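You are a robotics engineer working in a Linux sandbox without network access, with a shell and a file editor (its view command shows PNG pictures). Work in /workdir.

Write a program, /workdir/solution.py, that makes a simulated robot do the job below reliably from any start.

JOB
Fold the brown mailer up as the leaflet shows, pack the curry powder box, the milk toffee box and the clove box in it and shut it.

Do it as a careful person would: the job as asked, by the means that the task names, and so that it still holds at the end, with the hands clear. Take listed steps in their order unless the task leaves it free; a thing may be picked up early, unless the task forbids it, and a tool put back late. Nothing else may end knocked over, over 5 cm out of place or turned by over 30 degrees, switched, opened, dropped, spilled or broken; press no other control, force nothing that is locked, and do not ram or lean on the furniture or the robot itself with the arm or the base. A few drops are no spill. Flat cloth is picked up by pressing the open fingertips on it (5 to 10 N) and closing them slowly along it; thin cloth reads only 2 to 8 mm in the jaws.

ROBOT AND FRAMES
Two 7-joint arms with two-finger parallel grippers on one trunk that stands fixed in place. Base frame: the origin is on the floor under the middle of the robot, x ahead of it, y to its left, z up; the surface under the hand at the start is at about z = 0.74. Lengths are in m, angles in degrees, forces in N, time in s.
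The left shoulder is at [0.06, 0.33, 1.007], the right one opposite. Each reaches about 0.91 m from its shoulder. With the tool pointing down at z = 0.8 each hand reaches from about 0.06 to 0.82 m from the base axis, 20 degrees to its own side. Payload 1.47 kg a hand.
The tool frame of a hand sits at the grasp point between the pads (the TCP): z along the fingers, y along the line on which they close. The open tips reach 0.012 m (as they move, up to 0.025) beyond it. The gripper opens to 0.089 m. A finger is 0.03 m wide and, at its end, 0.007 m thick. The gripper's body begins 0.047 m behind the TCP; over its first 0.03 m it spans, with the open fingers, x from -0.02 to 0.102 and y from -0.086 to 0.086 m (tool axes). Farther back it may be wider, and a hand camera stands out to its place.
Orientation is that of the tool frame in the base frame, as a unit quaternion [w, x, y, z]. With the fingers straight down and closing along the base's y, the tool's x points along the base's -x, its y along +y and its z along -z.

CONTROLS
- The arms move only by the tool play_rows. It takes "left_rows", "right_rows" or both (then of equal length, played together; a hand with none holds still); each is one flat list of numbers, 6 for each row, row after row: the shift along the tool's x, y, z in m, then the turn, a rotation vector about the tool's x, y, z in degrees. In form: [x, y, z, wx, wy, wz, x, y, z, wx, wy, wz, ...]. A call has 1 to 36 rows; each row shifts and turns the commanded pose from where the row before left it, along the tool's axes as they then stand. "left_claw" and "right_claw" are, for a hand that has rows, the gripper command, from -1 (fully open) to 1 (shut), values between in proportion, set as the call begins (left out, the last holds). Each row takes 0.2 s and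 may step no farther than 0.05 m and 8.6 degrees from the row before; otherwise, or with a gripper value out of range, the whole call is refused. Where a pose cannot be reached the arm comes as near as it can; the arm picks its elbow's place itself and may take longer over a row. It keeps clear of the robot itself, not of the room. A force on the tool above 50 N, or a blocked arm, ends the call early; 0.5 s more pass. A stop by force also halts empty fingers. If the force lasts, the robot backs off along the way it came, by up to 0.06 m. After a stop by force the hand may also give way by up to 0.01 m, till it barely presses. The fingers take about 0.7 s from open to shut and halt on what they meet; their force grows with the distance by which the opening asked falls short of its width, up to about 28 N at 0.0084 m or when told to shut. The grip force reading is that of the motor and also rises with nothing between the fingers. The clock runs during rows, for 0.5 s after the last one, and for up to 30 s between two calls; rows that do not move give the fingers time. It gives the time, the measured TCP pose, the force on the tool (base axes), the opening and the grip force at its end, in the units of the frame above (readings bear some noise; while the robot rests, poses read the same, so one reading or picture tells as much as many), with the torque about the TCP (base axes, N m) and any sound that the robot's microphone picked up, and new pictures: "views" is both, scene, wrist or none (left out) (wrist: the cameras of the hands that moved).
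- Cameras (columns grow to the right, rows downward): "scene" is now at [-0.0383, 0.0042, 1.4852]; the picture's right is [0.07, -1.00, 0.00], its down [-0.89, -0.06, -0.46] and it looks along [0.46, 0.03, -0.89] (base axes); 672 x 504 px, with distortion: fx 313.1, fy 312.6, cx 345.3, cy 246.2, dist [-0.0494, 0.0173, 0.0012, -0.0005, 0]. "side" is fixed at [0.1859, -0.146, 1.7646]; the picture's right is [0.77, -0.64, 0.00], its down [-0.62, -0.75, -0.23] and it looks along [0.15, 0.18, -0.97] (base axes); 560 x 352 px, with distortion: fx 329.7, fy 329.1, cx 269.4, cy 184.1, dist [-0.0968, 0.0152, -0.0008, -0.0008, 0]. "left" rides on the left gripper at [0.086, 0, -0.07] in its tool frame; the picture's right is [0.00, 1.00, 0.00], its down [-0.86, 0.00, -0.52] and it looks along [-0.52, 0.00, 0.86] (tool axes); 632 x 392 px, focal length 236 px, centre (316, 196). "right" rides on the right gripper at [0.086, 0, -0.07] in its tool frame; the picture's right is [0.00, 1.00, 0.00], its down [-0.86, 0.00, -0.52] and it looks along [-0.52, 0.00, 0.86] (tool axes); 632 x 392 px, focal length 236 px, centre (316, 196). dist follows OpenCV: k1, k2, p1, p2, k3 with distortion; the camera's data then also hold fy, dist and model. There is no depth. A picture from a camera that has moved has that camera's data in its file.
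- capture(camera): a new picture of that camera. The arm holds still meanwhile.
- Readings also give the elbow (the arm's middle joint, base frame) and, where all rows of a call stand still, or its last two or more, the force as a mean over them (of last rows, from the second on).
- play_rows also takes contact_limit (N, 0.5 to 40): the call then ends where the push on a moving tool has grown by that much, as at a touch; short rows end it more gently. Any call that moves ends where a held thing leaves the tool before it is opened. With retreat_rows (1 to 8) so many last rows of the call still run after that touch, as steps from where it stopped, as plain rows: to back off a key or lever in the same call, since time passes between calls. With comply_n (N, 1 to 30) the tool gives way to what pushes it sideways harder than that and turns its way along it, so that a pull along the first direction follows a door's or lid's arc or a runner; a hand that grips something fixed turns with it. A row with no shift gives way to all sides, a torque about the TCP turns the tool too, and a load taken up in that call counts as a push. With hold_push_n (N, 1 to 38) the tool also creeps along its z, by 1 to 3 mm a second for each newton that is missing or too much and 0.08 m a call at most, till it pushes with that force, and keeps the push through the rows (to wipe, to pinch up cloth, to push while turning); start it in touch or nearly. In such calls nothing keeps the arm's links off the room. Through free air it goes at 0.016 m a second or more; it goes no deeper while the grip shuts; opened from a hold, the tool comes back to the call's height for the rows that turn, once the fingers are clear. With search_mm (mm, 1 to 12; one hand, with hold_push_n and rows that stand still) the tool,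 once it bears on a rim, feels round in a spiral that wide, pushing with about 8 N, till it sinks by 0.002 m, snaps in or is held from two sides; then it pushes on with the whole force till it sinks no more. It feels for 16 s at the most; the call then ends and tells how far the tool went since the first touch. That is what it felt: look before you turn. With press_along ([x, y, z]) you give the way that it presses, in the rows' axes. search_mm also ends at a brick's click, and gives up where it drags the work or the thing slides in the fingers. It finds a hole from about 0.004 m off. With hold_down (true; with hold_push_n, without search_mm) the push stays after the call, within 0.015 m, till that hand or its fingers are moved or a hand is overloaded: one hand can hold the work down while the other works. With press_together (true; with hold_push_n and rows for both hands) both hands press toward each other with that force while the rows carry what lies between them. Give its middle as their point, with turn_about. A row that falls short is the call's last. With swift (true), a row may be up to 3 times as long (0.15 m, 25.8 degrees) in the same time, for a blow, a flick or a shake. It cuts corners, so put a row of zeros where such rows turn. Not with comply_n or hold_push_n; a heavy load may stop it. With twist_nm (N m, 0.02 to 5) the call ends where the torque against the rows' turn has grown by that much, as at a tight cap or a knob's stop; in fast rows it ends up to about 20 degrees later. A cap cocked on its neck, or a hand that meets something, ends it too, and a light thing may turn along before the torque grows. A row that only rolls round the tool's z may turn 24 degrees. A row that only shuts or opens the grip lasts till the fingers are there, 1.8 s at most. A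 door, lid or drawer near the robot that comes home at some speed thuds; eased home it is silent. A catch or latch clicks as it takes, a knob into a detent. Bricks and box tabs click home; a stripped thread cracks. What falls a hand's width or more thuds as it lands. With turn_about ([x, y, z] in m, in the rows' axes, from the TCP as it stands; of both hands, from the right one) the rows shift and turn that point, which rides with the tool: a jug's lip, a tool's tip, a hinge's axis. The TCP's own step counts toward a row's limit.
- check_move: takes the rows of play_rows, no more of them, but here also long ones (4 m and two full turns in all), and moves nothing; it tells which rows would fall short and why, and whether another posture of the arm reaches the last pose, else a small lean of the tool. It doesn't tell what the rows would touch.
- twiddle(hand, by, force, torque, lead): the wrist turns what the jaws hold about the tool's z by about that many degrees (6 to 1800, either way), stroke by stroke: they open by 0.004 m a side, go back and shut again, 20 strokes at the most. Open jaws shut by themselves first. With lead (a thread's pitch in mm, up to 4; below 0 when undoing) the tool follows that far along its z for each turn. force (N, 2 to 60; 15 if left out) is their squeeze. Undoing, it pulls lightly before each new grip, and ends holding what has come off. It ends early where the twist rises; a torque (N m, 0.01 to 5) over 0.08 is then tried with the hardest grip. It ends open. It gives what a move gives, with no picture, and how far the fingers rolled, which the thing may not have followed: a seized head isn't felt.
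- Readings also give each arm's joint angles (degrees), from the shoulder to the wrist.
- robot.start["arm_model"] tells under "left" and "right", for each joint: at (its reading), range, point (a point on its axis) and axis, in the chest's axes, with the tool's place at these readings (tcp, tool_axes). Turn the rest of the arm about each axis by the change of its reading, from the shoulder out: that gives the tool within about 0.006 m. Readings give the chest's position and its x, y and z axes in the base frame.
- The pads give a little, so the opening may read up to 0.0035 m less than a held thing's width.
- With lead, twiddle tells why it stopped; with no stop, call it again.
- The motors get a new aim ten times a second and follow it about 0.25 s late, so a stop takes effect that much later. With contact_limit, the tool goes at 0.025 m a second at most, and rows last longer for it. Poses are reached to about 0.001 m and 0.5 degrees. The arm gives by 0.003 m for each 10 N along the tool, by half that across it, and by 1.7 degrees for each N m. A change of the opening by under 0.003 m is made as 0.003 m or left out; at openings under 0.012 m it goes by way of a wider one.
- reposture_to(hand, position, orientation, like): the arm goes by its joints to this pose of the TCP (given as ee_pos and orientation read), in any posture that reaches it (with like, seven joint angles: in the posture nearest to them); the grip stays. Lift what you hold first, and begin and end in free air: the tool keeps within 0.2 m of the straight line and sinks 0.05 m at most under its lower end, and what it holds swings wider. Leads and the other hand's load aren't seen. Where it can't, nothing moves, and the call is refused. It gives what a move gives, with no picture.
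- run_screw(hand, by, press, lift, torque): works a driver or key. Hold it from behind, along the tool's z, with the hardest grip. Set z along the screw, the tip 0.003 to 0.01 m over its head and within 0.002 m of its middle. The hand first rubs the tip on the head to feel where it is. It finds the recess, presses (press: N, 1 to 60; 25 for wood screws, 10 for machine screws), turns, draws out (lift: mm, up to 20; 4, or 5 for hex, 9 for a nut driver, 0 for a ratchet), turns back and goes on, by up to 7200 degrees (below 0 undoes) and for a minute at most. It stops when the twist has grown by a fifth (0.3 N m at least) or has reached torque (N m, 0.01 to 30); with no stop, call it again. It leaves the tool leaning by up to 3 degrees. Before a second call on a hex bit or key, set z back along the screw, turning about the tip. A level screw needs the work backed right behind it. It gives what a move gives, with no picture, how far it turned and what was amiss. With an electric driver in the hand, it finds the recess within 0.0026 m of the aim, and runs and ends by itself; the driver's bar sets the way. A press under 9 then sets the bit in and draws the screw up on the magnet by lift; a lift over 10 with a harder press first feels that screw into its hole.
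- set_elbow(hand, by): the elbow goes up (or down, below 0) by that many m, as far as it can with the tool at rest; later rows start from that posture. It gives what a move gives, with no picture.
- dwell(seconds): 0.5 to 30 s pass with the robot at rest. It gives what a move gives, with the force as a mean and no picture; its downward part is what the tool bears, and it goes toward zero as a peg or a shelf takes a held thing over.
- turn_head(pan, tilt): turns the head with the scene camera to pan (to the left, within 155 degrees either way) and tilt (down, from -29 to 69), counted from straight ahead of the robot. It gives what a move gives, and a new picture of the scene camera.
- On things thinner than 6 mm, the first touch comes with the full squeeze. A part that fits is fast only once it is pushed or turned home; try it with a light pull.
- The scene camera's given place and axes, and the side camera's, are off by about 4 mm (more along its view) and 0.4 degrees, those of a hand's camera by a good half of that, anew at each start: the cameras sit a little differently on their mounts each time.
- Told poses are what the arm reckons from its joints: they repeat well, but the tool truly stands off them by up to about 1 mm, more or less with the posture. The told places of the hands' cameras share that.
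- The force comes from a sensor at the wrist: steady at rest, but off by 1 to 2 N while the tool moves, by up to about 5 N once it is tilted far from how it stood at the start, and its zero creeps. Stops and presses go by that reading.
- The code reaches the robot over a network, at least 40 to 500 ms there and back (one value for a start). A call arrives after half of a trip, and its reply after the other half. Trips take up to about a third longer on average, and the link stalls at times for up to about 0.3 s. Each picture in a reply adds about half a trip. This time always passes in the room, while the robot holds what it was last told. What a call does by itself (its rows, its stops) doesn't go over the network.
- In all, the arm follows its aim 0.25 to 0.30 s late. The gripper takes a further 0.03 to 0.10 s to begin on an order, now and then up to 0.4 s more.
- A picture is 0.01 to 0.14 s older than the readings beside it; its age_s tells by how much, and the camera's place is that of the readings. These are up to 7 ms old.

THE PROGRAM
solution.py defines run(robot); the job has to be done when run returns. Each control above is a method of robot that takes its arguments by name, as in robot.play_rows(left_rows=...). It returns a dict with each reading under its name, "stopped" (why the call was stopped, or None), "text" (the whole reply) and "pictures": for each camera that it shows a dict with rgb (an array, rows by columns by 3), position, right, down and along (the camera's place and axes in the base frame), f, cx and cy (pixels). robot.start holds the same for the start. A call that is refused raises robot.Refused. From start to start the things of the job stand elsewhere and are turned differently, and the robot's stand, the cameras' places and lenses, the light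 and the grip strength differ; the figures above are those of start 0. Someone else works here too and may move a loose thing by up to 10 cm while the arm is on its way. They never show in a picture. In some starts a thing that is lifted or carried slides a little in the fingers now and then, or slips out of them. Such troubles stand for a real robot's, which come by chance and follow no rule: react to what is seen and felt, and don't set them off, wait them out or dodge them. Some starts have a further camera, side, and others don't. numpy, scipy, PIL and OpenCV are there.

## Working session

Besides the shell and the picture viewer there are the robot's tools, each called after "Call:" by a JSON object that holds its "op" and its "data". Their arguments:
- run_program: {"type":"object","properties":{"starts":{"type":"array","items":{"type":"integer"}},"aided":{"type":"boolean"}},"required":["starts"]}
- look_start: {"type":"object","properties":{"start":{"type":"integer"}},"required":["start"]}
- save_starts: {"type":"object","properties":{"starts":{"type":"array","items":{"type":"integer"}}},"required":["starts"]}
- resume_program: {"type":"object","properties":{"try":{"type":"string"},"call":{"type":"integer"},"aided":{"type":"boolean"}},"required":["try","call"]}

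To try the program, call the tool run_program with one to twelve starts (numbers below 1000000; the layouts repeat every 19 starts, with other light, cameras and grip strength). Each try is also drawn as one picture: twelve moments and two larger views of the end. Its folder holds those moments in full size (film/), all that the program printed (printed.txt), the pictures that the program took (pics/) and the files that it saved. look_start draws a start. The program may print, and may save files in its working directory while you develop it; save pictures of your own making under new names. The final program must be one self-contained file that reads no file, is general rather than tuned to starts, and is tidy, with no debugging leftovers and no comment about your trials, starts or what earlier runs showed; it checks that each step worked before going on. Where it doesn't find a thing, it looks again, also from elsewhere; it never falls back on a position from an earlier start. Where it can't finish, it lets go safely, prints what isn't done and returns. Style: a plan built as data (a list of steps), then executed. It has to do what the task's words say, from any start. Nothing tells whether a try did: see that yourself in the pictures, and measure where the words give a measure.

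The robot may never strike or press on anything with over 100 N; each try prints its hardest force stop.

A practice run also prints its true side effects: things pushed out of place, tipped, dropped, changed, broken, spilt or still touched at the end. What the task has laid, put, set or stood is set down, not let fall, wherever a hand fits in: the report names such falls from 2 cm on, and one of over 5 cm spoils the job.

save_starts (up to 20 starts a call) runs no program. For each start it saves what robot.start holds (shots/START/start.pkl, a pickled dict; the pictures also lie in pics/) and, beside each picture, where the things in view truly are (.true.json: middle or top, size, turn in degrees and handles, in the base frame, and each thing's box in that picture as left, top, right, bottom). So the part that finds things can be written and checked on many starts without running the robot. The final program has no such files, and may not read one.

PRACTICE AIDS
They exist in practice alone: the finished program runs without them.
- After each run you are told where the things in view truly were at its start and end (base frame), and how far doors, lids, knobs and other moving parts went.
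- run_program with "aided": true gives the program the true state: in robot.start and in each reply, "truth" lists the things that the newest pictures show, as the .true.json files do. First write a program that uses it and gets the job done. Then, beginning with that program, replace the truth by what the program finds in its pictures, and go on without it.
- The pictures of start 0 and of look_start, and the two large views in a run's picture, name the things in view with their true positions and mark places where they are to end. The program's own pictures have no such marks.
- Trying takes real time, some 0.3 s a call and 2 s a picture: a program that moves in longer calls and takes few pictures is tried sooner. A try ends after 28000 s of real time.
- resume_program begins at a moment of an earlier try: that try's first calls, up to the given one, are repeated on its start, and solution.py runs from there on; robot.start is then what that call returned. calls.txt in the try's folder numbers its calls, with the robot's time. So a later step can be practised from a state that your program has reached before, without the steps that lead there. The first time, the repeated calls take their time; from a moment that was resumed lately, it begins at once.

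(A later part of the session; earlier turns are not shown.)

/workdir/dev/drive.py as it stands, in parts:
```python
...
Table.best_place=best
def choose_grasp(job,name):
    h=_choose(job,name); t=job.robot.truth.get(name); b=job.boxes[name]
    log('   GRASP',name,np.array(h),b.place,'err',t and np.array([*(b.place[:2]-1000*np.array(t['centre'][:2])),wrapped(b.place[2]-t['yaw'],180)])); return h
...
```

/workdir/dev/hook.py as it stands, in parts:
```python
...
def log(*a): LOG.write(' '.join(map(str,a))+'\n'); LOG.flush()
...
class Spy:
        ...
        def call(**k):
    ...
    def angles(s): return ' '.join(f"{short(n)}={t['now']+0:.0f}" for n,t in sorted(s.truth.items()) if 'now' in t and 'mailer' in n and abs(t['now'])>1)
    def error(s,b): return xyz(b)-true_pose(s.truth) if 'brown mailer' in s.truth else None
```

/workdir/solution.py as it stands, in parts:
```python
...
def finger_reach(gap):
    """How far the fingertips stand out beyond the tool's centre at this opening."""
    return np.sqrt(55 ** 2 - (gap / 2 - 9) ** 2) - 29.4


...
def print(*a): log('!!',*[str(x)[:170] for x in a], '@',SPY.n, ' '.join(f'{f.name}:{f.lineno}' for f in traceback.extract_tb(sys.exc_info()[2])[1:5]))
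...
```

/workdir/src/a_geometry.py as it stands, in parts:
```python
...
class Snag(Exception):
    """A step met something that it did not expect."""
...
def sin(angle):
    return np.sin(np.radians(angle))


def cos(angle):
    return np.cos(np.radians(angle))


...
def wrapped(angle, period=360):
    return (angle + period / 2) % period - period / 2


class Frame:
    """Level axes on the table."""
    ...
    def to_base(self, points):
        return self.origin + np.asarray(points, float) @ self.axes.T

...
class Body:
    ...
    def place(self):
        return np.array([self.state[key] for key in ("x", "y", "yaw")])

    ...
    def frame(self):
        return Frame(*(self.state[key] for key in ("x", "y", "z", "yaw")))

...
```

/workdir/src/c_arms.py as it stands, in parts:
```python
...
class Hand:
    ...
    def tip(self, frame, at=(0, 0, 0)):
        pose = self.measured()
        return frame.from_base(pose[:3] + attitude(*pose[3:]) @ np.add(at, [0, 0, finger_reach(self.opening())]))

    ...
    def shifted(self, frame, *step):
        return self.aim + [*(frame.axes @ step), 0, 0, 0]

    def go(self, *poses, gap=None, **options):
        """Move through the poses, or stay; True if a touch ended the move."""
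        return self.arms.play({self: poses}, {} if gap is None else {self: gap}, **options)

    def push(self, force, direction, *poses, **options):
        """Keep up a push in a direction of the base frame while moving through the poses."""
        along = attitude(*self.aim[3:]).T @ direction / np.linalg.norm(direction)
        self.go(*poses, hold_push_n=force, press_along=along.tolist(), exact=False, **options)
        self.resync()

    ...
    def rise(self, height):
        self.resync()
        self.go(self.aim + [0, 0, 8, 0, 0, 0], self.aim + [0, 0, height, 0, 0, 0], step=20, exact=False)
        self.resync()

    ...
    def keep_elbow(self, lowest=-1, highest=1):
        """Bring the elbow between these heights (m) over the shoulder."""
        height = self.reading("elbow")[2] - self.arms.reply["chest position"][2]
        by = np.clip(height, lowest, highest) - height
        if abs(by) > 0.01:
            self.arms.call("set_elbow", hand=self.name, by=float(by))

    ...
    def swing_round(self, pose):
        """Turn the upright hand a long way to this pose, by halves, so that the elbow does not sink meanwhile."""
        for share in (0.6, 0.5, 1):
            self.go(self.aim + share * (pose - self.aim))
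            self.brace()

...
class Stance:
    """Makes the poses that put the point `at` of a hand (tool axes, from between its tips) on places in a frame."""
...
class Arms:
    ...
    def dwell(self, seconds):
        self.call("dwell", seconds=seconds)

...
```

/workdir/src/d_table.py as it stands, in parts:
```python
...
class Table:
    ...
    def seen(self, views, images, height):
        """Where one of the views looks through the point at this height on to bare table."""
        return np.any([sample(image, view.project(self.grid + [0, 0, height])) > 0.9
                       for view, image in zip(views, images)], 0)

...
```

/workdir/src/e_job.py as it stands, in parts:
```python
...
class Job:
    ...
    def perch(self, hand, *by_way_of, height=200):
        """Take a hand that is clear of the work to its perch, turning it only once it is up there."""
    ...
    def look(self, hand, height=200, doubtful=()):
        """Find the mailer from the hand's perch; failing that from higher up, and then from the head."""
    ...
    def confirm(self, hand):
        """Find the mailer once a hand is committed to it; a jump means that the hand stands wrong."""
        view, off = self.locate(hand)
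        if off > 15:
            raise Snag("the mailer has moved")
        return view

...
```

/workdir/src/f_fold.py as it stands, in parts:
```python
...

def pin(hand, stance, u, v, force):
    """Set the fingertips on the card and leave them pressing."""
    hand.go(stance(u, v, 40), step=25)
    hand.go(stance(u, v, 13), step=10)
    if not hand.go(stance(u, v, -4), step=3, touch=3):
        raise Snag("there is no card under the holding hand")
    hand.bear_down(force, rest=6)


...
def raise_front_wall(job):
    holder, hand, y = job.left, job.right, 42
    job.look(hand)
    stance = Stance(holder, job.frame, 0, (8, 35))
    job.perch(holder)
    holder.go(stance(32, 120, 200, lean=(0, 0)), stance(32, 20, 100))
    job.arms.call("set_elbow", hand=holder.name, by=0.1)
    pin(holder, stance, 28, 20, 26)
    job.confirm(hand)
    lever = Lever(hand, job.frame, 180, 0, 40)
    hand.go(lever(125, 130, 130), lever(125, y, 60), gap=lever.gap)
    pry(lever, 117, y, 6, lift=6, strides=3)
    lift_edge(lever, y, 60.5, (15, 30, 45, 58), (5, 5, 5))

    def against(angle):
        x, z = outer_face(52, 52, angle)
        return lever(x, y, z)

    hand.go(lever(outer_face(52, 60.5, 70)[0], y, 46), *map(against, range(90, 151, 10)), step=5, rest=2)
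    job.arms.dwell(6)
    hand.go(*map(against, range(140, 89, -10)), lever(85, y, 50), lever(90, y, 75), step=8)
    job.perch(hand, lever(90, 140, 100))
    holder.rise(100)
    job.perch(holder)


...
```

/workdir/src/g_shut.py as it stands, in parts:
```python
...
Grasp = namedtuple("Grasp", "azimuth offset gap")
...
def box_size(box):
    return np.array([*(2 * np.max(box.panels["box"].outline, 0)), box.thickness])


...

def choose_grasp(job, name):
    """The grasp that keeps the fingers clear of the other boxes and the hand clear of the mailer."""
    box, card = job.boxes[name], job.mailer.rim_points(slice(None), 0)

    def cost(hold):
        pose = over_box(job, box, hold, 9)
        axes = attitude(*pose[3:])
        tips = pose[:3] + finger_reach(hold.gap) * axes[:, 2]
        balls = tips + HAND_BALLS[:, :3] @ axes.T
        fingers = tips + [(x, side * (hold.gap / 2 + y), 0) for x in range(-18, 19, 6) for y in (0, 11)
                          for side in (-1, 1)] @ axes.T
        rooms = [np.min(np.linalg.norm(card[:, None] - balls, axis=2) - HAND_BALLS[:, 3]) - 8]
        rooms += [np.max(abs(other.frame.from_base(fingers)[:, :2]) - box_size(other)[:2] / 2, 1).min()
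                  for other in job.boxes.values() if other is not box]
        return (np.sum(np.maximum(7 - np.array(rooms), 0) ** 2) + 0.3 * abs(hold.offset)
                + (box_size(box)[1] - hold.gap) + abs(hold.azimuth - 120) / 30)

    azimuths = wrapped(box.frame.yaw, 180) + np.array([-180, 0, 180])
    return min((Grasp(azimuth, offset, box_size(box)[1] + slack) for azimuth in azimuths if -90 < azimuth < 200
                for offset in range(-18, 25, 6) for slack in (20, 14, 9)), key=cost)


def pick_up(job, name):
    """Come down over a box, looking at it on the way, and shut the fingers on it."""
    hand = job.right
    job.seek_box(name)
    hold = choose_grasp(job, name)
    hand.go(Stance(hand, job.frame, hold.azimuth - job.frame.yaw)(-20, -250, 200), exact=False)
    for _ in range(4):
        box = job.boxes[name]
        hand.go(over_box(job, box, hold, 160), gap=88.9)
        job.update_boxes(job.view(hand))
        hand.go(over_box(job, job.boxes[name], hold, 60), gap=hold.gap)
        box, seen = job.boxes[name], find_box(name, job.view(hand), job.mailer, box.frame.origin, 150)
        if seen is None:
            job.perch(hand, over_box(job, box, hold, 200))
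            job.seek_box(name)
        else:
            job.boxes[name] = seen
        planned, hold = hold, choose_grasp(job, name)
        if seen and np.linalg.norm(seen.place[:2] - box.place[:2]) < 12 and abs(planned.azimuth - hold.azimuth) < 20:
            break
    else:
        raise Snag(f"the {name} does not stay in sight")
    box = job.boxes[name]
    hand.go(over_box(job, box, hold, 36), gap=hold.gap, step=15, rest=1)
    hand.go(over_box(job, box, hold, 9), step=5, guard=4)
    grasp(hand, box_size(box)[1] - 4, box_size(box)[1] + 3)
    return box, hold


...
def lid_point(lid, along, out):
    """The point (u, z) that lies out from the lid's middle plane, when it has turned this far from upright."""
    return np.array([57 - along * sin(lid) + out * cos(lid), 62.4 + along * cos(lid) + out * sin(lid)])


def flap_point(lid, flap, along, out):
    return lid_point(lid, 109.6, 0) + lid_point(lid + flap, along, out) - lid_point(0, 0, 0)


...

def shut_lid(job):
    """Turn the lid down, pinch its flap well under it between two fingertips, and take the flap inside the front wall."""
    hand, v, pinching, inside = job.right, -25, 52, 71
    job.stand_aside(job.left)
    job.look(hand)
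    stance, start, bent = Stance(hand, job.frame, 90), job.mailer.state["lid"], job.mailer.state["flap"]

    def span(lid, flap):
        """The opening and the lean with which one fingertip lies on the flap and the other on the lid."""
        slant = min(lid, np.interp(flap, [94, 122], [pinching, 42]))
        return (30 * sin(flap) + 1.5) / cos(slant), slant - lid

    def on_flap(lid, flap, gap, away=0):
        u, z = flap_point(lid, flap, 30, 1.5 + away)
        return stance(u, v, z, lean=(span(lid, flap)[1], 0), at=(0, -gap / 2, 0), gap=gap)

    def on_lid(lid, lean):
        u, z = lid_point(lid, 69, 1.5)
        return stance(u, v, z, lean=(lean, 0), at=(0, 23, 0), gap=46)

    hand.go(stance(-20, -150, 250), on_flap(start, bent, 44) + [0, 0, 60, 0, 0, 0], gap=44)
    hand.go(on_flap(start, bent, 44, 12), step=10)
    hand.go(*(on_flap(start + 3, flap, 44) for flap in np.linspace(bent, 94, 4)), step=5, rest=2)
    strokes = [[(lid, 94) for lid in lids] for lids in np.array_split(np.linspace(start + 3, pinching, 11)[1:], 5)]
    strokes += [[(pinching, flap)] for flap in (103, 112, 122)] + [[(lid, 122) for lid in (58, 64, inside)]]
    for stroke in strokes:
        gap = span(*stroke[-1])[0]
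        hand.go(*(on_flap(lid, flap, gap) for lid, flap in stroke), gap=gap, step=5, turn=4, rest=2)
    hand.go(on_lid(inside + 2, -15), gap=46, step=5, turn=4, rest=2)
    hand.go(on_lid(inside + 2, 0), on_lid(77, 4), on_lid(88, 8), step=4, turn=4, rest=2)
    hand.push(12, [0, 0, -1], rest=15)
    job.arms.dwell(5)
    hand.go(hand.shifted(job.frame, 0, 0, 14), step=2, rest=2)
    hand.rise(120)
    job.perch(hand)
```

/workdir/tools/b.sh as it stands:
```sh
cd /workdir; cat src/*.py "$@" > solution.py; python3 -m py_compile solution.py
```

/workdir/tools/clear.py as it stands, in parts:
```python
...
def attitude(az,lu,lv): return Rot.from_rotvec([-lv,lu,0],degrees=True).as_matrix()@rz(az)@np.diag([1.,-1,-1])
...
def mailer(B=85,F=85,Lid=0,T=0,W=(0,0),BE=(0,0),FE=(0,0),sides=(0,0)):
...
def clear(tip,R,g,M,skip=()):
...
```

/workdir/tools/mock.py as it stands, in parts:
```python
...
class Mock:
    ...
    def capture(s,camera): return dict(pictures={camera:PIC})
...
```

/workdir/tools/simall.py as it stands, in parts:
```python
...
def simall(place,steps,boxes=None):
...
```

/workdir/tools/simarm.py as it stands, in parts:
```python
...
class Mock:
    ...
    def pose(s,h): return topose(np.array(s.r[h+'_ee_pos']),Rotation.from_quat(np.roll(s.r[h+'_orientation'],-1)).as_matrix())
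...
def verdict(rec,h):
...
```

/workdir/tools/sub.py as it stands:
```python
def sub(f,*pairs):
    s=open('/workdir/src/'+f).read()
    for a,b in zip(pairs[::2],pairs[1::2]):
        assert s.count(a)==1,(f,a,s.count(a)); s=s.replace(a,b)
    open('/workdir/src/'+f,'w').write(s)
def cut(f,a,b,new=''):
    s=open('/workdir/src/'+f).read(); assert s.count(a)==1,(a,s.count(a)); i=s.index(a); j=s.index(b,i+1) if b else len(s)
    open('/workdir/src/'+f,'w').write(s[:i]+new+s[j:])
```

```bash
cd /workdir && python3 - <<'E'
exec(open('tools/sub.py').read())
sub('g_shut.py','def choose_grasp(job, name):\n    """The grasp that keeps the fingers clear of the other boxes and the hand clear of the mailer."""',
 'def choose_grasp(job, name, least=-90, most=200):\n    """Between these azimuths, the grasp that keeps the fingers off the other boxes and the hand off the mailer."""',
 '''    azimuths = wrapped(box.frame.yaw, 180) + np.array([-180, 0, 180])
    return min((Grasp(azimuth, offset, box_size(box)[1] + slack) for azimuth in azimuths if -90 < azimuth < 200
''','''    azimuths = least + (box.frame.yaw - least) % 180 + np.array([0, 180])
    return min((Grasp(azimuth, offset, box_size(box)[1] + slack) for azimuth in azimuths if azimuth <= most
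''',
'''        else:
            job.boxes[name] = seen
        planned, hold = hold, choose_grasp(job, name)
        if seen and np.linalg.norm(seen.place[:2] - box.place[:2]) < 12 and abs(planned.azimuth - hold.azimuth) < 20:
            break
    else:
        raise Snag(f"the {name} does not stay in sight")
    box = job.boxes[name]
''','''        else:
            job.boxes[name] = seen
            turned = abs(wrapped(seen.frame.yaw - hold.azimuth, 180))
            if np.linalg.norm(seen.place[:2] - box.place[:2]) < 12 and turned < 20:
                break
        hold = choose_grasp(job, name)
    else:
        raise Snag(f"the {name} does not stay in sight")
    box, hold = seen, choose_grasp(job, name, hold.azimuth - 90, hold.azimuth + 90)
''')
sub('f_fold.py','''def pin(hand, stance, u, v, force):
    """Set the fingertips on the card and leave them pressing."""
    hand.go(stance(u, v, 40), step=25)
    hand.go(stance(u, v, 13), step=10)
    if not hand.go(stance(u, v, -4), step=3, touch=3):''','''def pin(hand, stance, u, v, force, z=0):
    """Set the fingertips on card that lies at this height and leave them pressing."""
    hand.go(stance(u, v, z + 40), step=25)
    hand.go(stance(u, v, z + 13), step=10)
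    if not hand.go(stance(u, v, z - 4), step=3, touch=3):''',
'''    stance = Stance(holder, job.frame, 0, (8, 35))
    job.perch(holder)
    holder.go(stance(32, 120, 200, lean=(0, 0)), stance(32, 20, 100))
    job.arms.call("set_elbow", hand=holder.name, by=0.1)
    pin(holder, stance, 28, 20, 26)
''','''    stance = Stance(holder, Frame(*job.frame.to_base([28, 20, 0]), min(job.frame.yaw, 0)), 0, (8, 35))
    job.perch(holder)
    holder.go(stance(4, 100, 200, lean=(0, 0)), stance(4, 0, 100))
    holder.keep_elbow(lowest=0.27)
    pin(holder, stance, 0, 0, 26)
''')
cut('g_shut.py','def shut_lid(job):',None,'''def shut_lid(job):
    """Turn the lid down, pinch its flap well under it between two fingertips, and take the flap inside the front wall."""
    holder, hand, v, pinching, inside = job.right, job.left, 35, 52, 71
    job.look(holder)
    job.perch(hand)
    on_ridge = Stance(holder, job.frame, -90, (0, -28), (-7, 0, 0), gap=60)
    holder.swing_round(on_ridge(-20, -160, 200, lean=(0, 0)))
    holder.go(on_ridge(-10, -115, 140), gap=60)
    pin(holder, on_ridge, -10, -97.3, 20, z=62)
    job.confirm(hand)
    stance, start, bent = Stance(hand, job.frame, -90), job.mailer.state["lid"], job.mailer.state["flap"]

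    def span(lid, flap):
        """The opening and the lean with which one fingertip lies on the flap and the other on the lid."""
        slant = min(lid, np.interp(flap, [94, 122], [pinching, 42]))
        return (30 * sin(flap) + 1.5) / cos(slant), slant - lid

    def on_flap(lid, flap, gap, away=0):
        u, z = flap_point(lid, flap, 30, 1.5 + away)
        return stance(u, v, z, lean=(span(lid, flap)[1], 0), at=(0, gap / 2, 0), gap=gap)

    def on_lid(lid, lean):
        u, z = lid_point(lid, 69, 1.5)
        return stance(u, v, z, lean=(lean, 0), at=(0, -23, 0), gap=46)

    hand.go(stance(-20, 150, 250), on_flap(start, bent, 44) + [0, 0, 60, 0, 0, 0], gap=44)
    hand.go(on_flap(start, bent, 44, 12), step=10)
    hand.go(*(on_flap(start + 3, flap, 44) for flap in np.linspace(bent, 94, 4)), step=5, rest=2)
    strokes = [[(lid, 94) for lid in lids] for lids in np.array_split(np.linspace(start + 3, pinching, 11)[1:], 5)]
    strokes += [[(pinching, flap)] for flap in (103, 112, 122)] + [[(lid, 122) for lid in (58, 64, inside)]]
    for stroke in strokes:
        gap = span(*stroke[-1])[0]
        hand.go(*(on_flap(lid, flap, gap) for lid, flap in stroke), gap=gap, step=5, turn=4, rest=2)
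    hand.go(on_lid(inside + 2, -15), gap=46, step=5, turn=4, rest=2)
    hand.go(on_lid(inside + 2, 0), on_lid(77, 4), on_lid(88, 8), step=4, turn=4, rest=2)
    hand.push(12, [0, 0, -1], rest=15)
    job.arms.dwell(5)
    hand.go(hand.shifted(job.frame, 0, 0, 14), step=2, rest=2)
    hand.rise(120)
    job.perch(hand)
    holder.rise(110)
    job.perch(holder)


''')
E
sed -i 's/def choose_grasp(job,name):/def choose_grasp(job,name,*a):/; s/h=_choose(job,name);/h=_choose(job,name,*a);/' dev/drive.py
sh tools/b.sh dev/hook.py dev/drive.py; cat tools/simall.py | head -50; sed -n 1,30p tools/clear.py
```

```text
"""Whole plan in the arm model, postures as the program sets them."""
import sys
src=open('tools/simarm.py').read(); exec(src[:src.index("if __name__")].replace('EASY_JOINTS','None'))
Job.seek_box=lambda s,n:s.look(s.right)
def mkbox(name,x,y,yaw):
    k=BOXES[name]; b=Body({"box":Panel(None,(0,0),0,mirrored([(-k.length/2,k.width/2),(k.length/2,k.width/2)]))},k.height,740); return b.moved((x,y,yaw))
def simall(place,steps,boxes=None):
    global find_box
    robot=Mock(); job=Job(robot); job.mailer=job.mailer.moved(place); out={}
    job.boxes={n:mkbox(n,*b) for n,b in zip(BOXES,boxes or [])}; find_box=lambda n,*a:job.boxes[n]
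    job.stand_aside()
    for i in steps:
        job.note(FOLDS.get(i,FOLDS[3]))
        if i>6: job.note({f'{s} {p}':90 for s in('left','right') for p in('wall','ridge','lining')})
        if i>12: job.note({'flap':64})
        for hand,e in zip((job.left,job.right),PLAN[i].elbows): hand.posture=POSTURES[hand.side][e]
        robot.rec=[]; robot.rep=0; PLAN[i].act[0](job,*PLAN[i].act[1:])
        if i<7 or i>9: PLAN[i].check[0](job,*PLAN[i].check[1:])
        else:
            h=job.right; job.look(h); h.go(Stance(h,job.frame,180)(0,-150,200),Stance(h,job.frame,180,(-16,0))(5,0,170)); job.perch(h)
        out[i]=(robot.rec,robot.rep)
    return out
if __name__=='__main__':
    for place,boxes in (((385,160,0),[(524,-62,18),(406,-136,9),(547,-166,-154)]),((410,110,5),[(294,-196,-86),(381,-247,159),(592,-241,134)]),((400,200,-8),[(385,-202,40),(482,-196,100),(242,-149,80)])):
        print('##',place)
        for i,(rec,rep) in simall(place,range(1,14),boxes).items(): print(i,rep,verdict(rec,'left'),'/',verdict(rec,'right'),'step %.0f'%max(r[5] for r in rec))
import numpy as np,cv2
from scipy.spatial.transform import Rotation as Rot
def rz(a): return Rot.from_euler('z',a,degrees=True).as_matrix()
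def attitude(az,lu,lv): return Rot.from_rotvec([-lv,lu,0],degrees=True).as_matrix()@rz(az)@np.diag([1.,-1,-1])
def reach(g): return 25.6-55+np.sqrt(55**2-(g/2-9)**2)
def sd(a): return np.sin(np.radians(a))
def cd(a): return np.cos(np.radians(a))
def hand(g):
    "boxes (name,x0,x1,y0,y1,h0,h1), h up from the tips"
    r=reach(g); B=[]
    for s in(-1,1):
        for n,x,a,b,h0,h1 in(('tip',15,0,6.5,0,10),('fing',15,0,12,10,44),('l1',15,0,25,44,55),('l2',15,0,49-g*.08,55,r+50)):
            y=sorted((s*(g/2+a),s*(g/2+b))); B.append((n,-x,x,*y,h0,h1))
    B+=[('body',-20,20,-50-g*.3,50+g*.3,r+47,r+80),('body2',-37,37,-50,50,r+80,r+150),('dark',-60,-37,-18,18,r+82,r+120),
        ('cam',68,104,-21,21,r+50,r+90),('brk',20,70,-12,12,r+62,r+100),('wrist',-42,42,-42,42,r+150,r+290)]
    return B
def poly(P,st=3):
    P=np.array(P,np.float32); lo,hi=P.min(0),P.max(0)
    G=[(x,y) for x in np.arange(lo[0],hi[0],st) for y in np.arange(lo[1],hi[1],st) if cv2.pointPolygonTest(P,(float(x),float(y)),False)>=0]
    for a,b in zip(P,np.roll(P,1,0)): G+=list(np.linspace(a,b,int(np.linalg.norm(a-b)/2)+2))
    return np.array(G)
WING=poly([(2,0),(5,10),(10,20),(18,30),(30,40),(50,50),(84,50),(102,0)]); EAR=poly([(2,0),(2,50),(43,50),(56,27),(58,0)])
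def mailer(B=85,F=85,Lid=0,T=0,W=(0,0),BE=(0,0),FE=(0,0),sides=(0,0)):
    o={}
    def panel(O,A,Bv,P): return O+P[:,:1]*A+P[:,1:]*Bv
    V=np.array([0,1.,0]); dirn=lambda t,e=1:np.array([e*cd(t),0,sd(t)])
    R=lambda a,w:poly([(0,-w),(a,-w),(a,w),(0,w)])
    Ob=np.array([56.5,0,1.5]); Of=np.array([-56.5,0,1.5]); Ol=Ob+60.9*dirn(B); Ot=Ol+109.6*dirn(B+Lid)
    o['B']=panel(Ob,dirn(B),V,R(60.9,92)); o['F']=panel(Of,dirn(F,-1),V,R(60.5,92))
    o['Lid']=panel(Ol,dirn(B+Lid),V,R(109.6,84)); o['T']=panel(Ot,dirn(B+Lid+T),V,poly([(0,-78),(40,-78),(50,-72),(54,-60),(54,60),(50,72),(40,78),(0,78)]))
```

```bash
cd /workdir && sh tools/b.sh && cat > /tmp/sa.py <<'E'
import sys; sys.argv=['x']; __name__='m'
exec(open('tools/simall.py').read())
for place in ((385,160,0),(360,90,10),(430,210,-10),(329,158,33)):
    print('##',place)
    for i,(rec,rep) in simall(place,[1] if place[2]>20 else [10,11,12,13]).items(): print(i,rep,verdict(rec,'left'),'/',verdict(rec,'right'),'step %.0f'%max(r[5] for r in rec))
E
timeout 500 python3 /tmp/sa.py 2>&1 | tail -24 | cut -c1-200
cat > /tmp/hh.py <<'E'
import sys; sys.path.insert(0,'/workdir'); sys.path.insert(0,'/workdir/tools')
from solution import *
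import clear
def cloud(pose,g):
    P=[]
    for n,x0,x1,y0,y1,h0,h1 in clear.hand(g):
        G=np.mgrid[x0:x1:5j,y0:y1:6j,h0:h1:6j].reshape(3,-1).T; P.append(G*[1,1,-1]+[0,0,finger_reach(g)])
    return pose[:3]+np.vstack(P)@attitude(*pose[3:]).T
F=Frame(0,0,0,0); H=cloud(Stance(None,F,-90,(0,-28),(-7,0,0),gap=60)(-10,-97.3,64),60)
print('holder innermost v by height',[(z,round(H[(H[:,2]>z)&(H[:,2]<=z+40),1].max())) for z in range(40,300,40)],'lowest beyond v-130',H[H[:,1]<-130][:,2].min().round(),'beyond -260',H[H[:,1]<-260][:,2].min().round())
from scipy.spatial import cKDTree
for u,z,lean,g in ((44,170,0,44),(-17,125,0,44),(-17,104,-10,36),(-24,78,-29,36),(-33,55,8,46)):
    L=cloud(Stance(None,F,-90,(lean,0),gap=g)(u,35,z),g); print(u,z,cKDTree(H).query(L)[0].min().round())
E
python3 /tmp/hh.py
```

```text
## (385, 160, 0)
10 3 J7=-175@770 / . step 18
11 1 . / w2@1431 step 10
12 0 J4=169@1470 / . step 16
13 2 J4=173@1518 / . step 24
## (360, 90, 10)
10 4 J4=170@1431 J7=-169@770 / . step 10
11 1 . / . step 7
12 2 . / J7=-175@770 step 26
13 2 . / . step 16
## (430, 210, -10)
10 3 J7=-175@768 / . step 18
11 0 . / . step 12
12 0 w-2@1472 / . step 35
13 2 J4=169@1519 w-0@1518 / w6@943 step 19
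## (329, 158, 33)
1 4 J7=-175@770 / J7=-175@993 step 25
holder innermost v by height [(40, -90), (80, -98), (120, -118), (160, -99), (200, -110), (240, -160), (280, -173)] lowest beyond v-130 75.0 beyond -260 267.0
44 170 59.0
-17 125 35.0
-17 104 30.0
-24 78 39.0
-33 55 32.0
```

```bash
cd /workdir && sed -i 's/job.right, job.left, 35, 52, 71/job.right, job.left, 30, 52, 71/' src/g_shut.py && cat > dev/lidtrace.py <<'E'

_go=Hand.go
def traced(self,*poses,**k):
    r=_go(self,*poses,**k); f=sys._getframe(1)
    if f.f_code.co_name=='push': f=f.f_back
    if f.f_code.co_name=='shut_lid' and self.name=='left' and self.tip(SPY.job.frame)[2]<112:
        T={}
        for c in('left','right'): SPY.capture(camera=c); T|=SPY.truth
        SPY.truth=T; log('      T',SPY.error(SPY.job.mailer),' '.join(a for a in SPY.angles().split() if a.split('=')[0] in('Lid','T','B','F','lW','rW')))
    return r
Hand.go=traced
E
sh tools/b.sh dev/hook.py dev/drive.py dev/lidtrace.py
```

```text
(no output)
```

Call:
{"op": "run_program", "data": {"starts": [26,29,32,34,38,27,41,42,43,44], "aided": true}}

```text
start 26: the program ran to its end; ended at 1384 s after 616 calls; force stops 0; side effects: none; picture: runs/065_start26/film.png
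truly, at the start (base frame, m): brown mailer middle [0.323, 0.091, 0.741], turned -88.0 degrees; curry powder box middle [0.294, -0.197, 0.75], turned -86.0 degrees; brown mailer inside top [0.327, 0.092, 0.743], turned -88.0 degrees; milk toffee box middle [0.381, -0.247, 0.749], turned 159.0 degrees; clove box middle [0.592, -0.242, 0.749], turned 134.0 degrees; cup lid middle [0.617, -0.4, 0.746], turned 90.0 degrees; cup lid middle [0.535, -0.422, 0.746], turned 90.0 degrees; brown mailer lid middle [0.495, 0.098, 0.741], turned to -0.0 degrees (shut 90.0, open 0.0); brown mailer back wall middle [0.41, 0.095, 0.741], turned to -0.0 degrees (shut 90.0, open 0.0); brown mailer right lid wing middle [0.5, -0.009, 0.741], turned to 0.0 degrees (shut 90.0, open 0.0); brown mailer right back ear middle [0.413, -0.023, 0.741], turned to 0.0 degrees (shut 90.0, open 0.0); brown mailer tuck flap middle [0.577, 0.101, 0.741], turned to -0.0 degrees (shut 90.0, open 0.0); brown mailer left lid wing middle [0.492, 0.205, 0.741], turned to 0.0 degrees (shut 90.0, open 0.0); cup lid middle [0.531, -0.504, 0.746], turned 90.0 degrees; brown mailer left back ear middle [0.404, 0.212, 0.741], turned to 0.0 degrees (shut 90.0, open 0.0); brown mailer right outer wall middle [0.328, -0.035, 0.741], turned to -0.0 degrees (shut 90.0, open 0.0)
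truly, at the end (base frame, m): brown mailer middle [0.382, 0.105, 0.741], turned -86.0 degrees; curry powder box middle [0.375, 0.16, 0.753], turned 4.0 degrees; brown mailer inside top [0.386, 0.105, 0.743], turned -86.0 degrees; milk toffee box middle [0.382, 0.049, 0.752], turned -174.0 degrees; clove box middle [0.379, 0.106, 0.752], turned -176.0 degrees; brown mailer left wall top middle [0.375, 0.198, 0.803], turned to 83.8 degrees (shut 90.0, open 0.0); brown mailer right wall top middle [0.389, 0.013, 0.803], turned to 85.3 degrees (shut 90.0, open 0.0); brown mailer left lid wing middle [0.376, 0.19, 0.778], turned to 89.0 degrees (shut 90.0, open 0.0); brown mailer right lid wing middle [0.389, 0.022, 0.778], turned to 92.4 degrees (shut 90.0, open 0.0); brown mailer left outer wall middle [0.375, 0.201, 0.772], turned to 89.6 degrees (shut 90.0, open 0.0); brown mailer right outer wall middle [0.389, 0.009, 0.772], turned to 89.6 degrees (shut 90.0, open 0.0); brown mailer left inner wall middle [0.375, 0.194, 0.773], turned to 95.5 degrees (shut 90.0, open 0.0); brown mailer right inner wall middle [0.389, 0.016, 0.773], turned to 94.0 degrees (shut 90.0, open 0.0); brown mailer left front ear middle [0.343, 0.195, 0.771], turned to 89.5 degrees (shut 90.0, open 0.0); brown mailer right front ear middle [0.357, 0.01, 0.771], turned to 89.5 degrees (shut 90.0, open 0.0); brown mailer left back ear middle [0.406, 0.2, 0.77], turned to 89.5 degrees (shut 90.0, open 0.0)
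truly, parts that move: brown mailer lid turns from 90 (shut) to 0 (open) degrees: -0 at the start, -0.8 to 91.2 on the way, 91.1 at the end; brown mailer back wall turns from 90 (shut) to 0 (open) degrees: -0 at the start, -0 to 146.9 on the way, 91.2 at the end; brown mailer right lid wing turns from 90 (shut) to 0 (open) degrees: 0 at the start, 0 to 157.9 on the way, 92.4 at the end; brown mailer right back ear turns from 90 (shut) to 0 (open) degrees: 0 at the start, -24.1 to 132.5 on the way, 89.5 at the end; brown mailer tuck flap turns from 90 (shut) to 0 (open) degrees: -0 at the start, -0.3 to 114.8 on the way, 88.4 at the end; brown mailer left lid wing turns from 90 (shut) to 0 (open) degrees: 0 at the start, -0.4 to 149.6 on the way, 89 at the end; brown mailer left back ear turns from 90 (shut) to 0 (open) degrees: 0 at the start, -24.1 to 132.4 on the way, 89.5 at the end; brown mailer right outer wall turns from 90 (shut) to 0 (open) degrees: -0 at the start, -1.8 to 90.4 on the way, 89.6 at the end

start 29: the program ran to its end; ended at 1443 s after 694 calls; force stops 0; side effects: none; picture: runs/065_start29/film.png
truly, at the start (base frame, m): brown mailer middle [0.397, 0.142, 0.741], turned -60.0 degrees; curry powder box middle [0.383, -0.155, 0.75], turned 84.0 degrees; brown mailer inside top [0.4, 0.144, 0.743], turned -60.0 degrees; milk toffee box middle [0.517, -0.117, 0.749], turned 173.0 degrees; clove box middle [0.527, -0.213, 0.749], turned -154.0 degrees; brown mailer back wall middle [0.473, 0.186, 0.741], turned to -0.0 degrees (shut 90.0, open 0.0); brown mailer right back ear middle [0.53, 0.083, 0.741], turned to 0.0 degrees (shut 90.0, open 0.0); brown mailer right outer wall middle [0.46, 0.033, 0.741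], turned to -0.0 degrees (shut 90.0, open 0.0); brown mailer front wall middle [0.322, 0.099, 0.741], turned to 0.0 degrees (shut 90.0, open 0.0); brown mailer right inner wall middle [0.494, -0.026, 0.741], turned to 0.0 degrees (shut 90.0, open 0.0); brown mailer right wall top middle [0.477, 0.003, 0.741], turned to 0.0 degrees (shut 90.0, open 0.0); brown mailer lid middle [0.546, 0.228, 0.741], turned to -0.0 degrees (shut 90.0, open 0.0); cup lid middle [0.535, -0.372, 0.746], turned 90.0 degrees; brown mailer right front ear middle [0.381, -0.002, 0.741], turned to -0.0 degrees (shut 90.0, open 0.0); brown mailer right lid wing middle [0.6, 0.136, 0.741], turned to 0.0 degrees (shut 90.0, open 0.0); brown mailer left back ear middle [0.413, 0.287, 0.741], turned to 0.0 degrees (shut 90.0, open 0.0)
truly, at the end (base frame, m): brown mailer middle [0.391, 0.133, 0.741], turned -90.0 degrees; curry powder box middle [0.394, 0.189, 0.753], turned 180.0 degrees; brown mailer inside top [0.395, 0.133, 0.743], turned -90.0 degrees; milk toffee box middle [0.395, 0.077, 0.752], turned -175.0 degrees; clove box middle [0.392, 0.133, 0.752], turned 0.0 degrees; brown mailer left wall top middle [0.39, 0.226, 0.803], turned to 87.0 degrees (shut 90.0, open 0.0); brown mailer right wall top middle [0.391, 0.041, 0.803], turned to 85.6 degrees (shut 90.0, open 0.0); brown mailer left lid wing middle [0.391, 0.218, 0.778], turned to 89.0 degrees (shut 90.0, open 0.0); brown mailer right lid wing middle [0.391, 0.049, 0.778], turned to 89.0 degrees (shut 90.0, open 0.0); brown mailer left outer wall middle [0.39, 0.23, 0.772], turned to 89.6 degrees (shut 90.0, open 0.0); brown mailer left inner wall middle [0.39, 0.222, 0.773], turned to 92.3 degrees (shut 90.0, open 0.0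); brown mailer left front ear middle [0.358, 0.226, 0.771], turned to 89.5 degrees (shut 90.0, open 0.0); brown mailer right outer wall middle [0.391, 0.037, 0.772], turned to 89.6 degrees (shut 90.0, open 0.0); brown mailer right inner wall middle [0.391, 0.045, 0.773], turned to 93.7 degrees (shut 90.0, open 0.0); brown mailer right front ear middle [0.359, 0.041, 0.771], turned to 89.5 degrees (shut 90.0, open 0.0); brown mailer left back ear middle [0.421, 0.226, 0.77], turned to 89.5 degrees (shut 90.0, open 0.0)
truly, parts that move: brown mailer back wall turns from 90 (shut) to 0 (open) degrees: -0 at the start, -0.1 to 146.1 on the way, 91.2 at the end; brown mailer right back ear turns from 90 (shut) to 0 (open) degrees: 0 at the start, -22 to 132.8 on the way, 89.5 at the end; brown mailer right outer wall turns from 90 (shut) to 0 (open) degrees: -0 at the start, -2.5 to 90.4 on the way, 89.6 at the end; brown mailer front wall turns from 90 (shut) to 0 (open) degrees: 0 at the start, 0 to 143 on the way, 89.2 at the end; brown mailer right inner wall turns from 90 (shut) to 0 (open) degrees: 0 at the start, 0 to 108.9 on the way, 93.7 at the end; brown mailer right wall top turns from 90 (shut) to 0 (open) degrees: 0 at the start, -1.2 to 99.2 on the way, 85.6 at the end; brown mailer lid turns from 90 (shut) to 0 (open) degrees: -0 at the start, -1.3 to 91.2 on the way, 91.1 at the end; brown mailer right front ear turns from 90 (shut) to 0 (open) degrees: -0 at the start, -18.2 to 137.4 on the way, 89.5 at the end

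start 32: the program ran to its end; ended at 1410 s after 613 calls; force stops 0; side effects: none; picture: runs/065_start32/film.png
truly, at the start (base frame, m): brown mailer middle [0.424, 0.164, 0.741], turned -80.0 degrees; curry powder box middle [0.578, -0.007, 0.75], turned 5.0 degrees; brown mailer inside top [0.428, 0.165, 0.743], turned -80.0 degrees; milk toffee box middle [0.361, -0.134, 0.749], turned 53.0 degrees; clove box middle [0.615, -0.179, 0.749], turned 134.0 degrees; cup lid middle [0.617, -0.3, 0.746], turned 90.0 degrees; cup lid middle [0.535, -0.322, 0.746], turned 90.0 degrees; cup lid middle [0.531, -0.404, 0.746], turned 90.0 degrees; brown mailer back wall middle [0.51, 0.18, 0.741], turned to -0.0 degrees (shut 90.0, open 0.0); brown mailer front wall middle [0.339, 0.148, 0.741], turned to 0.0 degrees (shut 90.0, open 0.0); box cover middle [0.7, -0.452, 0.767], turned 90.0 degrees; brown mailer left outer wall middle [0.402, 0.288, 0.741], turned to -0.0 degrees (shut 90.0, open 0.0); brown mailer left back ear middle [0.487, 0.295, 0.741], turned to 0.0 degrees (shut 90.0, open 0.0); brown mailer left front ear middle [0.319, 0.264, 0.741], turned to -0.0 degrees (shut 90.0, open 0.0); brown mailer left wall top middle [0.395, 0.322, 0.741], turned to 0.0 degrees (shut 90.0, open 0.0); brown mailer right outer wall middle [0.447, 0.04, 0.741], turned to -0.0 degrees (shut 90.0, open 0.0)
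truly, at the end (base frame, m): brown mailer middle [0.395, 0.163, 0.741], turned -90.0 degrees; curry powder box middle [0.399, 0.22, 0.753], turned -1.0 degrees; brown mailer inside top [0.399, 0.163, 0.743], turned -90.0 degrees; milk toffee box middle [0.396, 0.107, 0.752], turned -179.0 degrees; clove box middle [0.394, 0.164, 0.752], turned -180.0 degrees; brown mailer left wall top middle [0.395, 0.256, 0.803], turned to 87.5 degrees (shut 90.0, open 0.0); brown mailer right wall top middle [0.395, 0.07, 0.803], turned to 86.7 degrees (shut 90.0, open 0.0); brown mailer left lid wing middle [0.396, 0.248, 0.778], turned to 89.4 degrees (shut 90.0, open 0.0); brown mailer right lid wing middle [0.396, 0.078, 0.778], turned to 89.1 degrees (shut 90.0, open 0.0); brown mailer left outer wall middle [0.395, 0.259, 0.772], turned to 89.5 degrees (shut 90.0, open 0.0); brown mailer left inner wall middle [0.395, 0.252, 0.773], turned to 91.8 degrees (shut 90.0, open 0.0); brown mailer right outer wall middle [0.395, 0.067, 0.772], turned to 89.6 degrees (shut 90.0, open 0.0); brown mailer left front ear middle [0.363, 0.256, 0.771], turned to 89.5 degrees (shut 90.0, open 0.0); brown mailer right inner wall middle [0.395, 0.074, 0.773], turned to 92.6 degrees (shut 90.0, open 0.0); brown mailer right front ear middle [0.363, 0.07, 0.771], turned to 89.5 degrees (shut 90.0, open 0.0); brown mailer right back ear middle [0.426, 0.07, 0.77], turned to 89.5 degrees (shut 90.0, open 0.0)
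truly, parts that move: brown mailer back wall turns from 90 (shut) to 0 (open) degrees: -0 at the start, -0 to 146.7 on the way, 91.2 at the end; brown mailer front wall turns from 90 (shut) to 0 (open) degrees: 0 at the start, 0 to 142.8 on the way, 89.2 at the end; brown mailer left outer wall turns from 90 (shut) to 0 (open) degrees: -0 at the start, -0 to 90.4 on the way, 89.5 at the end; brown mailer left back ear turns from 90 (shut) to 0 (open) degrees: 0 at the start, -23.9 to 133.2 on the way, 89.5 at the end; brown mailer left front ear turns from 90 (shut) to 0 (open) degrees: -0 at the start, -17.8 to 137.9 on the way, 89.5 at the end; brown mailer left wall top turns from 90 (shut) to 0 (open) degrees: 0 at the start, 0 to 99 on the way, 87.5 at the end; brown mailer right outer wall turns from 90 (shut) to 0 (open) degrees: -0 at the start, -1.6 to 90.4 on the way, 89.6 at the end; brown mailer left inner wall turns from 90 (shut) to 0 (open) degrees: 0 at the start, 0 to 110.5 on the way, 91.8 at the end

start 34: the program ran to its end; ended at 1258 s after 660 calls; force stops 0; side effects: none; picture: runs/065_start34/film.png
truly, at the start (base frame, m): brown mailer middle [0.377, 0.09, 0.741], turned -71.0 degrees; curry powder box middle [0.277, -0.199, 0.75], turned -104.0 degrees; brown mailer inside top [0.381, 0.092, 0.743], turned -71.0 degrees; milk toffee box middle [0.361, -0.233, 0.749], turned -93.0 degrees; clove box middle [0.497, -0.236, 0.749], turned 50.0 degrees; cup lid middle [0.485, -0.422, 0.746], turned 90.0 degrees; cup lid middle [0.567, -0.4, 0.746], turned 90.0 degrees; cup lid middle [0.481, -0.504, 0.746], turned 90.0 degrees; brown mailer back wall middle [0.459, 0.119, 0.741], turned to -0.0 degrees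 (shut 90.0, open 0.0); brown mailer lid middle [0.54, 0.148, 0.741], turned to -0.0 degrees (shut 90.0, open 0.0); brown mailer left back ear middle [0.419, 0.23, 0.741], turned to 0.0 degrees (shut 90.0, open 0.0); brown mailer right back ear middle [0.497, 0.008, 0.741], turned to 0.0 degrees (shut 90.0, open 0.0); box cover middle [0.65, -0.552, 0.767], turned 90.0 degrees; brown mailer left lid wing middle [0.505, 0.249, 0.741], turned to 0.0 degrees (shut 90.0, open 0.0); brown mailer left outer wall middle [0.335, 0.21, 0.741], turned to -0.0 degrees (shut 90.0, open 0.0); brown mailer right lid wing middle [0.576, 0.047, 0.741], turned to 0.0 degrees (shut 90.0, open 0.0)
truly, at the end (base frame, m): brown mailer middle [0.394, 0.077, 0.741], turned -89.0 degrees; curry powder box middle [0.395, 0.132, 0.753], turned 6.0 degrees; brown mailer inside top [0.398, 0.077, 0.743], turned -89.0 degrees; milk toffee box middle [0.395, 0.025, 0.752], turned 2.0 degrees; clove box middle [0.393, 0.077, 0.752], turned -180.0 degrees; brown mailer left wall top middle [0.393, 0.17, 0.803], turned to 86.0 degrees (shut 90.0, open 0.0); brown mailer right wall top middle [0.395, -0.016, 0.803], turned to 84.5 degrees (shut 90.0, open 0.0); brown mailer left lid wing middle [0.393, 0.162, 0.778], turned to 90.3 degrees (shut 90.0, open 0.0); brown mailer right lid wing middle [0.395, -0.007, 0.778], turned to 90.5 degrees (shut 90.0, open 0.0); brown mailer left outer wall middle [0.393, 0.173, 0.772], turned to 89.6 degrees (shut 90.0, open 0.0); brown mailer right outer wall middle [0.395, -0.019, 0.772], turned to 89.6 degrees (shut 90.0, open 0.0); brown mailer left inner wall middle [0.393, 0.166, 0.773], turned to 93.3 degrees (shut 90.0, open 0.0); brown mailer right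 inner wall middle [0.395, -0.012, 0.773], turned to 94.8 degrees (shut 90.0, open 0.0); brown mailer left front ear middle [0.361, 0.169, 0.771], turned to 89.5 degrees (shut 90.0, open 0.0); brown mailer right front ear middle [0.363, -0.016, 0.771], turned to 89.5 degrees (shut 90.0, open 0.0); brown mailer left back ear middle [0.424, 0.17, 0.77], turned to 89.5 degrees (shut 90.0, open 0.0)
truly, parts that move: brown mailer back wall turns from 90 (shut) to 0 (open) degrees: -0 at the start, -0.1 to 146.6 on the way, 91.2 at the end; brown mailer lid turns from 90 (shut) to 0 (open) degrees: -0 at the start, -1.2 to 91.2 on the way, 91.1 at the end; brown mailer left back ear turns from 90 (shut) to 0 (open) degrees: 0 at the start, -23.6 to 135.8 on the way, 89.5 at the end; brown mailer right back ear turns from 90 (shut) to 0 (open) degrees: 0 at the start, -23.6 to 134.8 on the way, 89.5 at the end; brown mailer left lid wing turns from 90 (shut) to 0 (open) degrees: 0 at the start, 0 to 154.7 on the way, 90.3 at the end; brown mailer left outer wall turns from 90 (shut) to 0 (open) degrees: -0 at the start, -0 to 90.4 on the way, 89.6 at the end; brown mailer right lid wing turns from 90 (shut) to 0 (open) degrees: 0 at the start, 0 to 155.1 on the way, 90.5 at the end; brown mailer right inner wall turns from 90 (shut) to 0 (open) degrees: 0 at the start, 0 to 107.6 on the way, 94.8 at the end

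start 38: the program ran to its end; ended at 1312 s after 669 calls; force stops 0; side effects: none; picture: runs/065_start38/film.png
truly, at the start (base frame, m): brown mailer middle [0.329, 0.158, 0.741], turned -57.0 degrees; curry powder box middle [0.385, -0.202, 0.75], turned 142.0 degrees; brown mailer inside top [0.332, 0.16, 0.743], turned -57.0 degrees; milk toffee box middle [0.482, -0.196, 0.749], turned 102.0 degrees; clove box middle [0.242, -0.149, 0.749], turned -91.0 degrees; cup lid middle [0.567, -0.35, 0.746], turned 90.0 degrees; cup lid middle [0.485, -0.372, 0.746], turned 90.0 degrees; cup lid middle [0.481, -0.454, 0.746], turned 90.0 degrees; box cover middle [0.65, -0.502, 0.767], turned 90.0 degrees; brown mailer right back ear middle [0.465, 0.106, 0.741], turned to 0.0 degrees (shut 90.0, open 0.0); brown mailer back wall middle [0.402, 0.205, 0.741], turned to -0.0 degrees (shut 90.0, open 0.0); brown mailer right outer wall middle [0.398, 0.052, 0.741], turned to -0.0 degrees (shut 90.0, open 0.0); brown mailer right lid wing middle [0.532, 0.162, 0.741], turned to 0.0 degrees (shut 90.0, open 0.0); cup lid middle [0.485, -0.535, 0.746], turned 90.0 degrees; brown mailer right wall top middle [0.416, 0.023, 0.741], turned to 0.0 degrees (shut 90.0, open 0.0); brown mailer lid middle [0.473, 0.252, 0.741], turned to -0.0 degrees (shut 90.0, open 0.0)
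truly, at the end (base frame, m): brown mailer middle [0.386, 0.119, 0.741], turned -82.0 degrees; curry powder box middle [0.38, 0.175, 0.753], turned -172.0 degrees; brown mailer inside top [0.39, 0.12, 0.743], turned -82.0 degrees; milk toffee box middle [0.392, 0.063, 0.752], turned -171.0 degrees; clove box middle [0.386, 0.12, 0.752], turned 8.0 degrees; brown mailer left wall top middle [0.373, 0.211, 0.803], turned to 87.0 degrees (shut 90.0, open 0.0); brown mailer right wall top middle [0.399, 0.027, 0.803], turned to 86.6 degrees (shut 90.0, open 0.0); brown mailer left lid wing middle [0.374, 0.203, 0.778], turned to 89.1 degrees (shut 90.0, open 0.0); brown mailer right lid wing middle [0.399, 0.035, 0.778], turned to 89.0 degrees (shut 90.0, open 0.0); brown mailer left outer wall middle [0.372, 0.214, 0.772], turned to 89.6 degrees (shut 90.0, open 0.0); brown mailer right outer wall middle [0.4, 0.024, 0.772], turned to 89.6 degrees (shut 90.0, open 0.0); brown mailer right inner wall middle [0.399, 0.031, 0.773], turned to 92.7 degrees (shut 90.0, open 0.0); brown mailer left inner wall middle [0.373, 0.207, 0.773], turned to 92.3 degrees (shut 90.0, open 0.0); brown mailer right front ear middle [0.368, 0.023, 0.771], turned to 89.5 degrees (shut 90.0, open 0.0); brown mailer left front ear middle [0.341, 0.206, 0.771], turned to 89.5 degrees (shut 90.0, open 0.0); brown mailer left back ear middle [0.403, 0.215, 0.77], turned to 89.5 degrees (shut 90.0, open 0.0)
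truly, parts that move: brown mailer right back ear turns from 90 (shut) to 0 (open) degrees: 0 at the start, -23.2 to 134.7 on the way, 89.5 at the end; brown mailer back wall turns from 90 (shut) to 0 (open) degrees: -0 at the start, -0 to 146.6 on the way, 91.2 at the end; brown mailer right outer wall turns from 90 (shut) to 0 (open) degrees: -0 at the start, -2.1 to 90.4 on the way, 89.6 at the end; brown mailer right lid wing turns from 90 (shut) to 0 (open) degrees: 0 at the start, 0 to 151.1 on the way, 89 at the end; brown mailer right wall top turns from 90 (shut) to 0 (open) degrees: 0 at the start, -1.1 to 98.7 on the way, 86.6 at the end; brown mailer lid turns from 90 (shut) to 0 (open) degrees: -0 at the start, -1.1 to 91.2 on the way, 91.1 at the end; brown mailer left back ear turns from 90 (shut) to 0 (open) degrees: 0 at the start, -23.2 to 131 on the way, 89.5 at the end; brown mailer left lid wing turns from 90 (shut) to 0 (open) degrees: 0 at the start, 0 to 152.2 on the way, 89.1 at the end

start 27: the program ran to its end; ended at 1361 s after 637 calls; force stops 0; side effects: none; picture: runs/065_start27/film.png
truly, at the start (base frame, m): brown mailer middle [0.331, 0.185, 0.741], turned -84.0 degrees; curry powder box middle [0.589, -0.056, 0.75], turned -118.0 degrees; brown mailer inside top [0.335, 0.186, 0.743], turned -84.0 degrees; milk toffee box middle [0.368, -0.068, 0.749], turned -158.0 degrees; clove box middle [0.468, -0.082, 0.749], turned 108.0 degrees; brown mailer left lid wing middle [0.493, 0.309, 0.741], turned to 0.0 degrees (shut 90.0, open 0.0); brown mailer lid middle [0.503, 0.202, 0.741], turned to -0.0 degrees (shut 90.0, open 0.0); brown mailer back wall middle [0.418, 0.194, 0.741], turned to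 -0.0 degrees (shut 90.0, open 0.0); brown mailer left back ear middle [0.405, 0.31, 0.741], turned to 0.0 degrees (shut 90.0, open 0.0); brown mailer tuck flap middle [0.584, 0.21, 0.741], turned to -0.0 degrees (shut 90.0, open 0.0); brown mailer left outer wall middle [0.319, 0.311, 0.741], turned to -0.0 degrees (shut 90.0, open 0.0); brown mailer right lid wing middle [0.514, 0.096, 0.741], turned to 0.0 degrees (shut 90.0, open 0.0); brown mailer left wall top middle [0.316, 0.345, 0.741], turned to 0.0 degrees (shut 90.0, open 0.0); brown mailer right back ear middle [0.428, 0.077, 0.741], turned to 0.0 degrees (shut 90.0, open 0.0); brown mailer left inner wall middle [0.312, 0.378, 0.741], turned to 0.0 degrees (shut 90.0, open 0.0); brown mailer right inner wall middle [0.35, -0.007, 0.741], turned to 0.0 degrees (shut 90.0, open 0.0)
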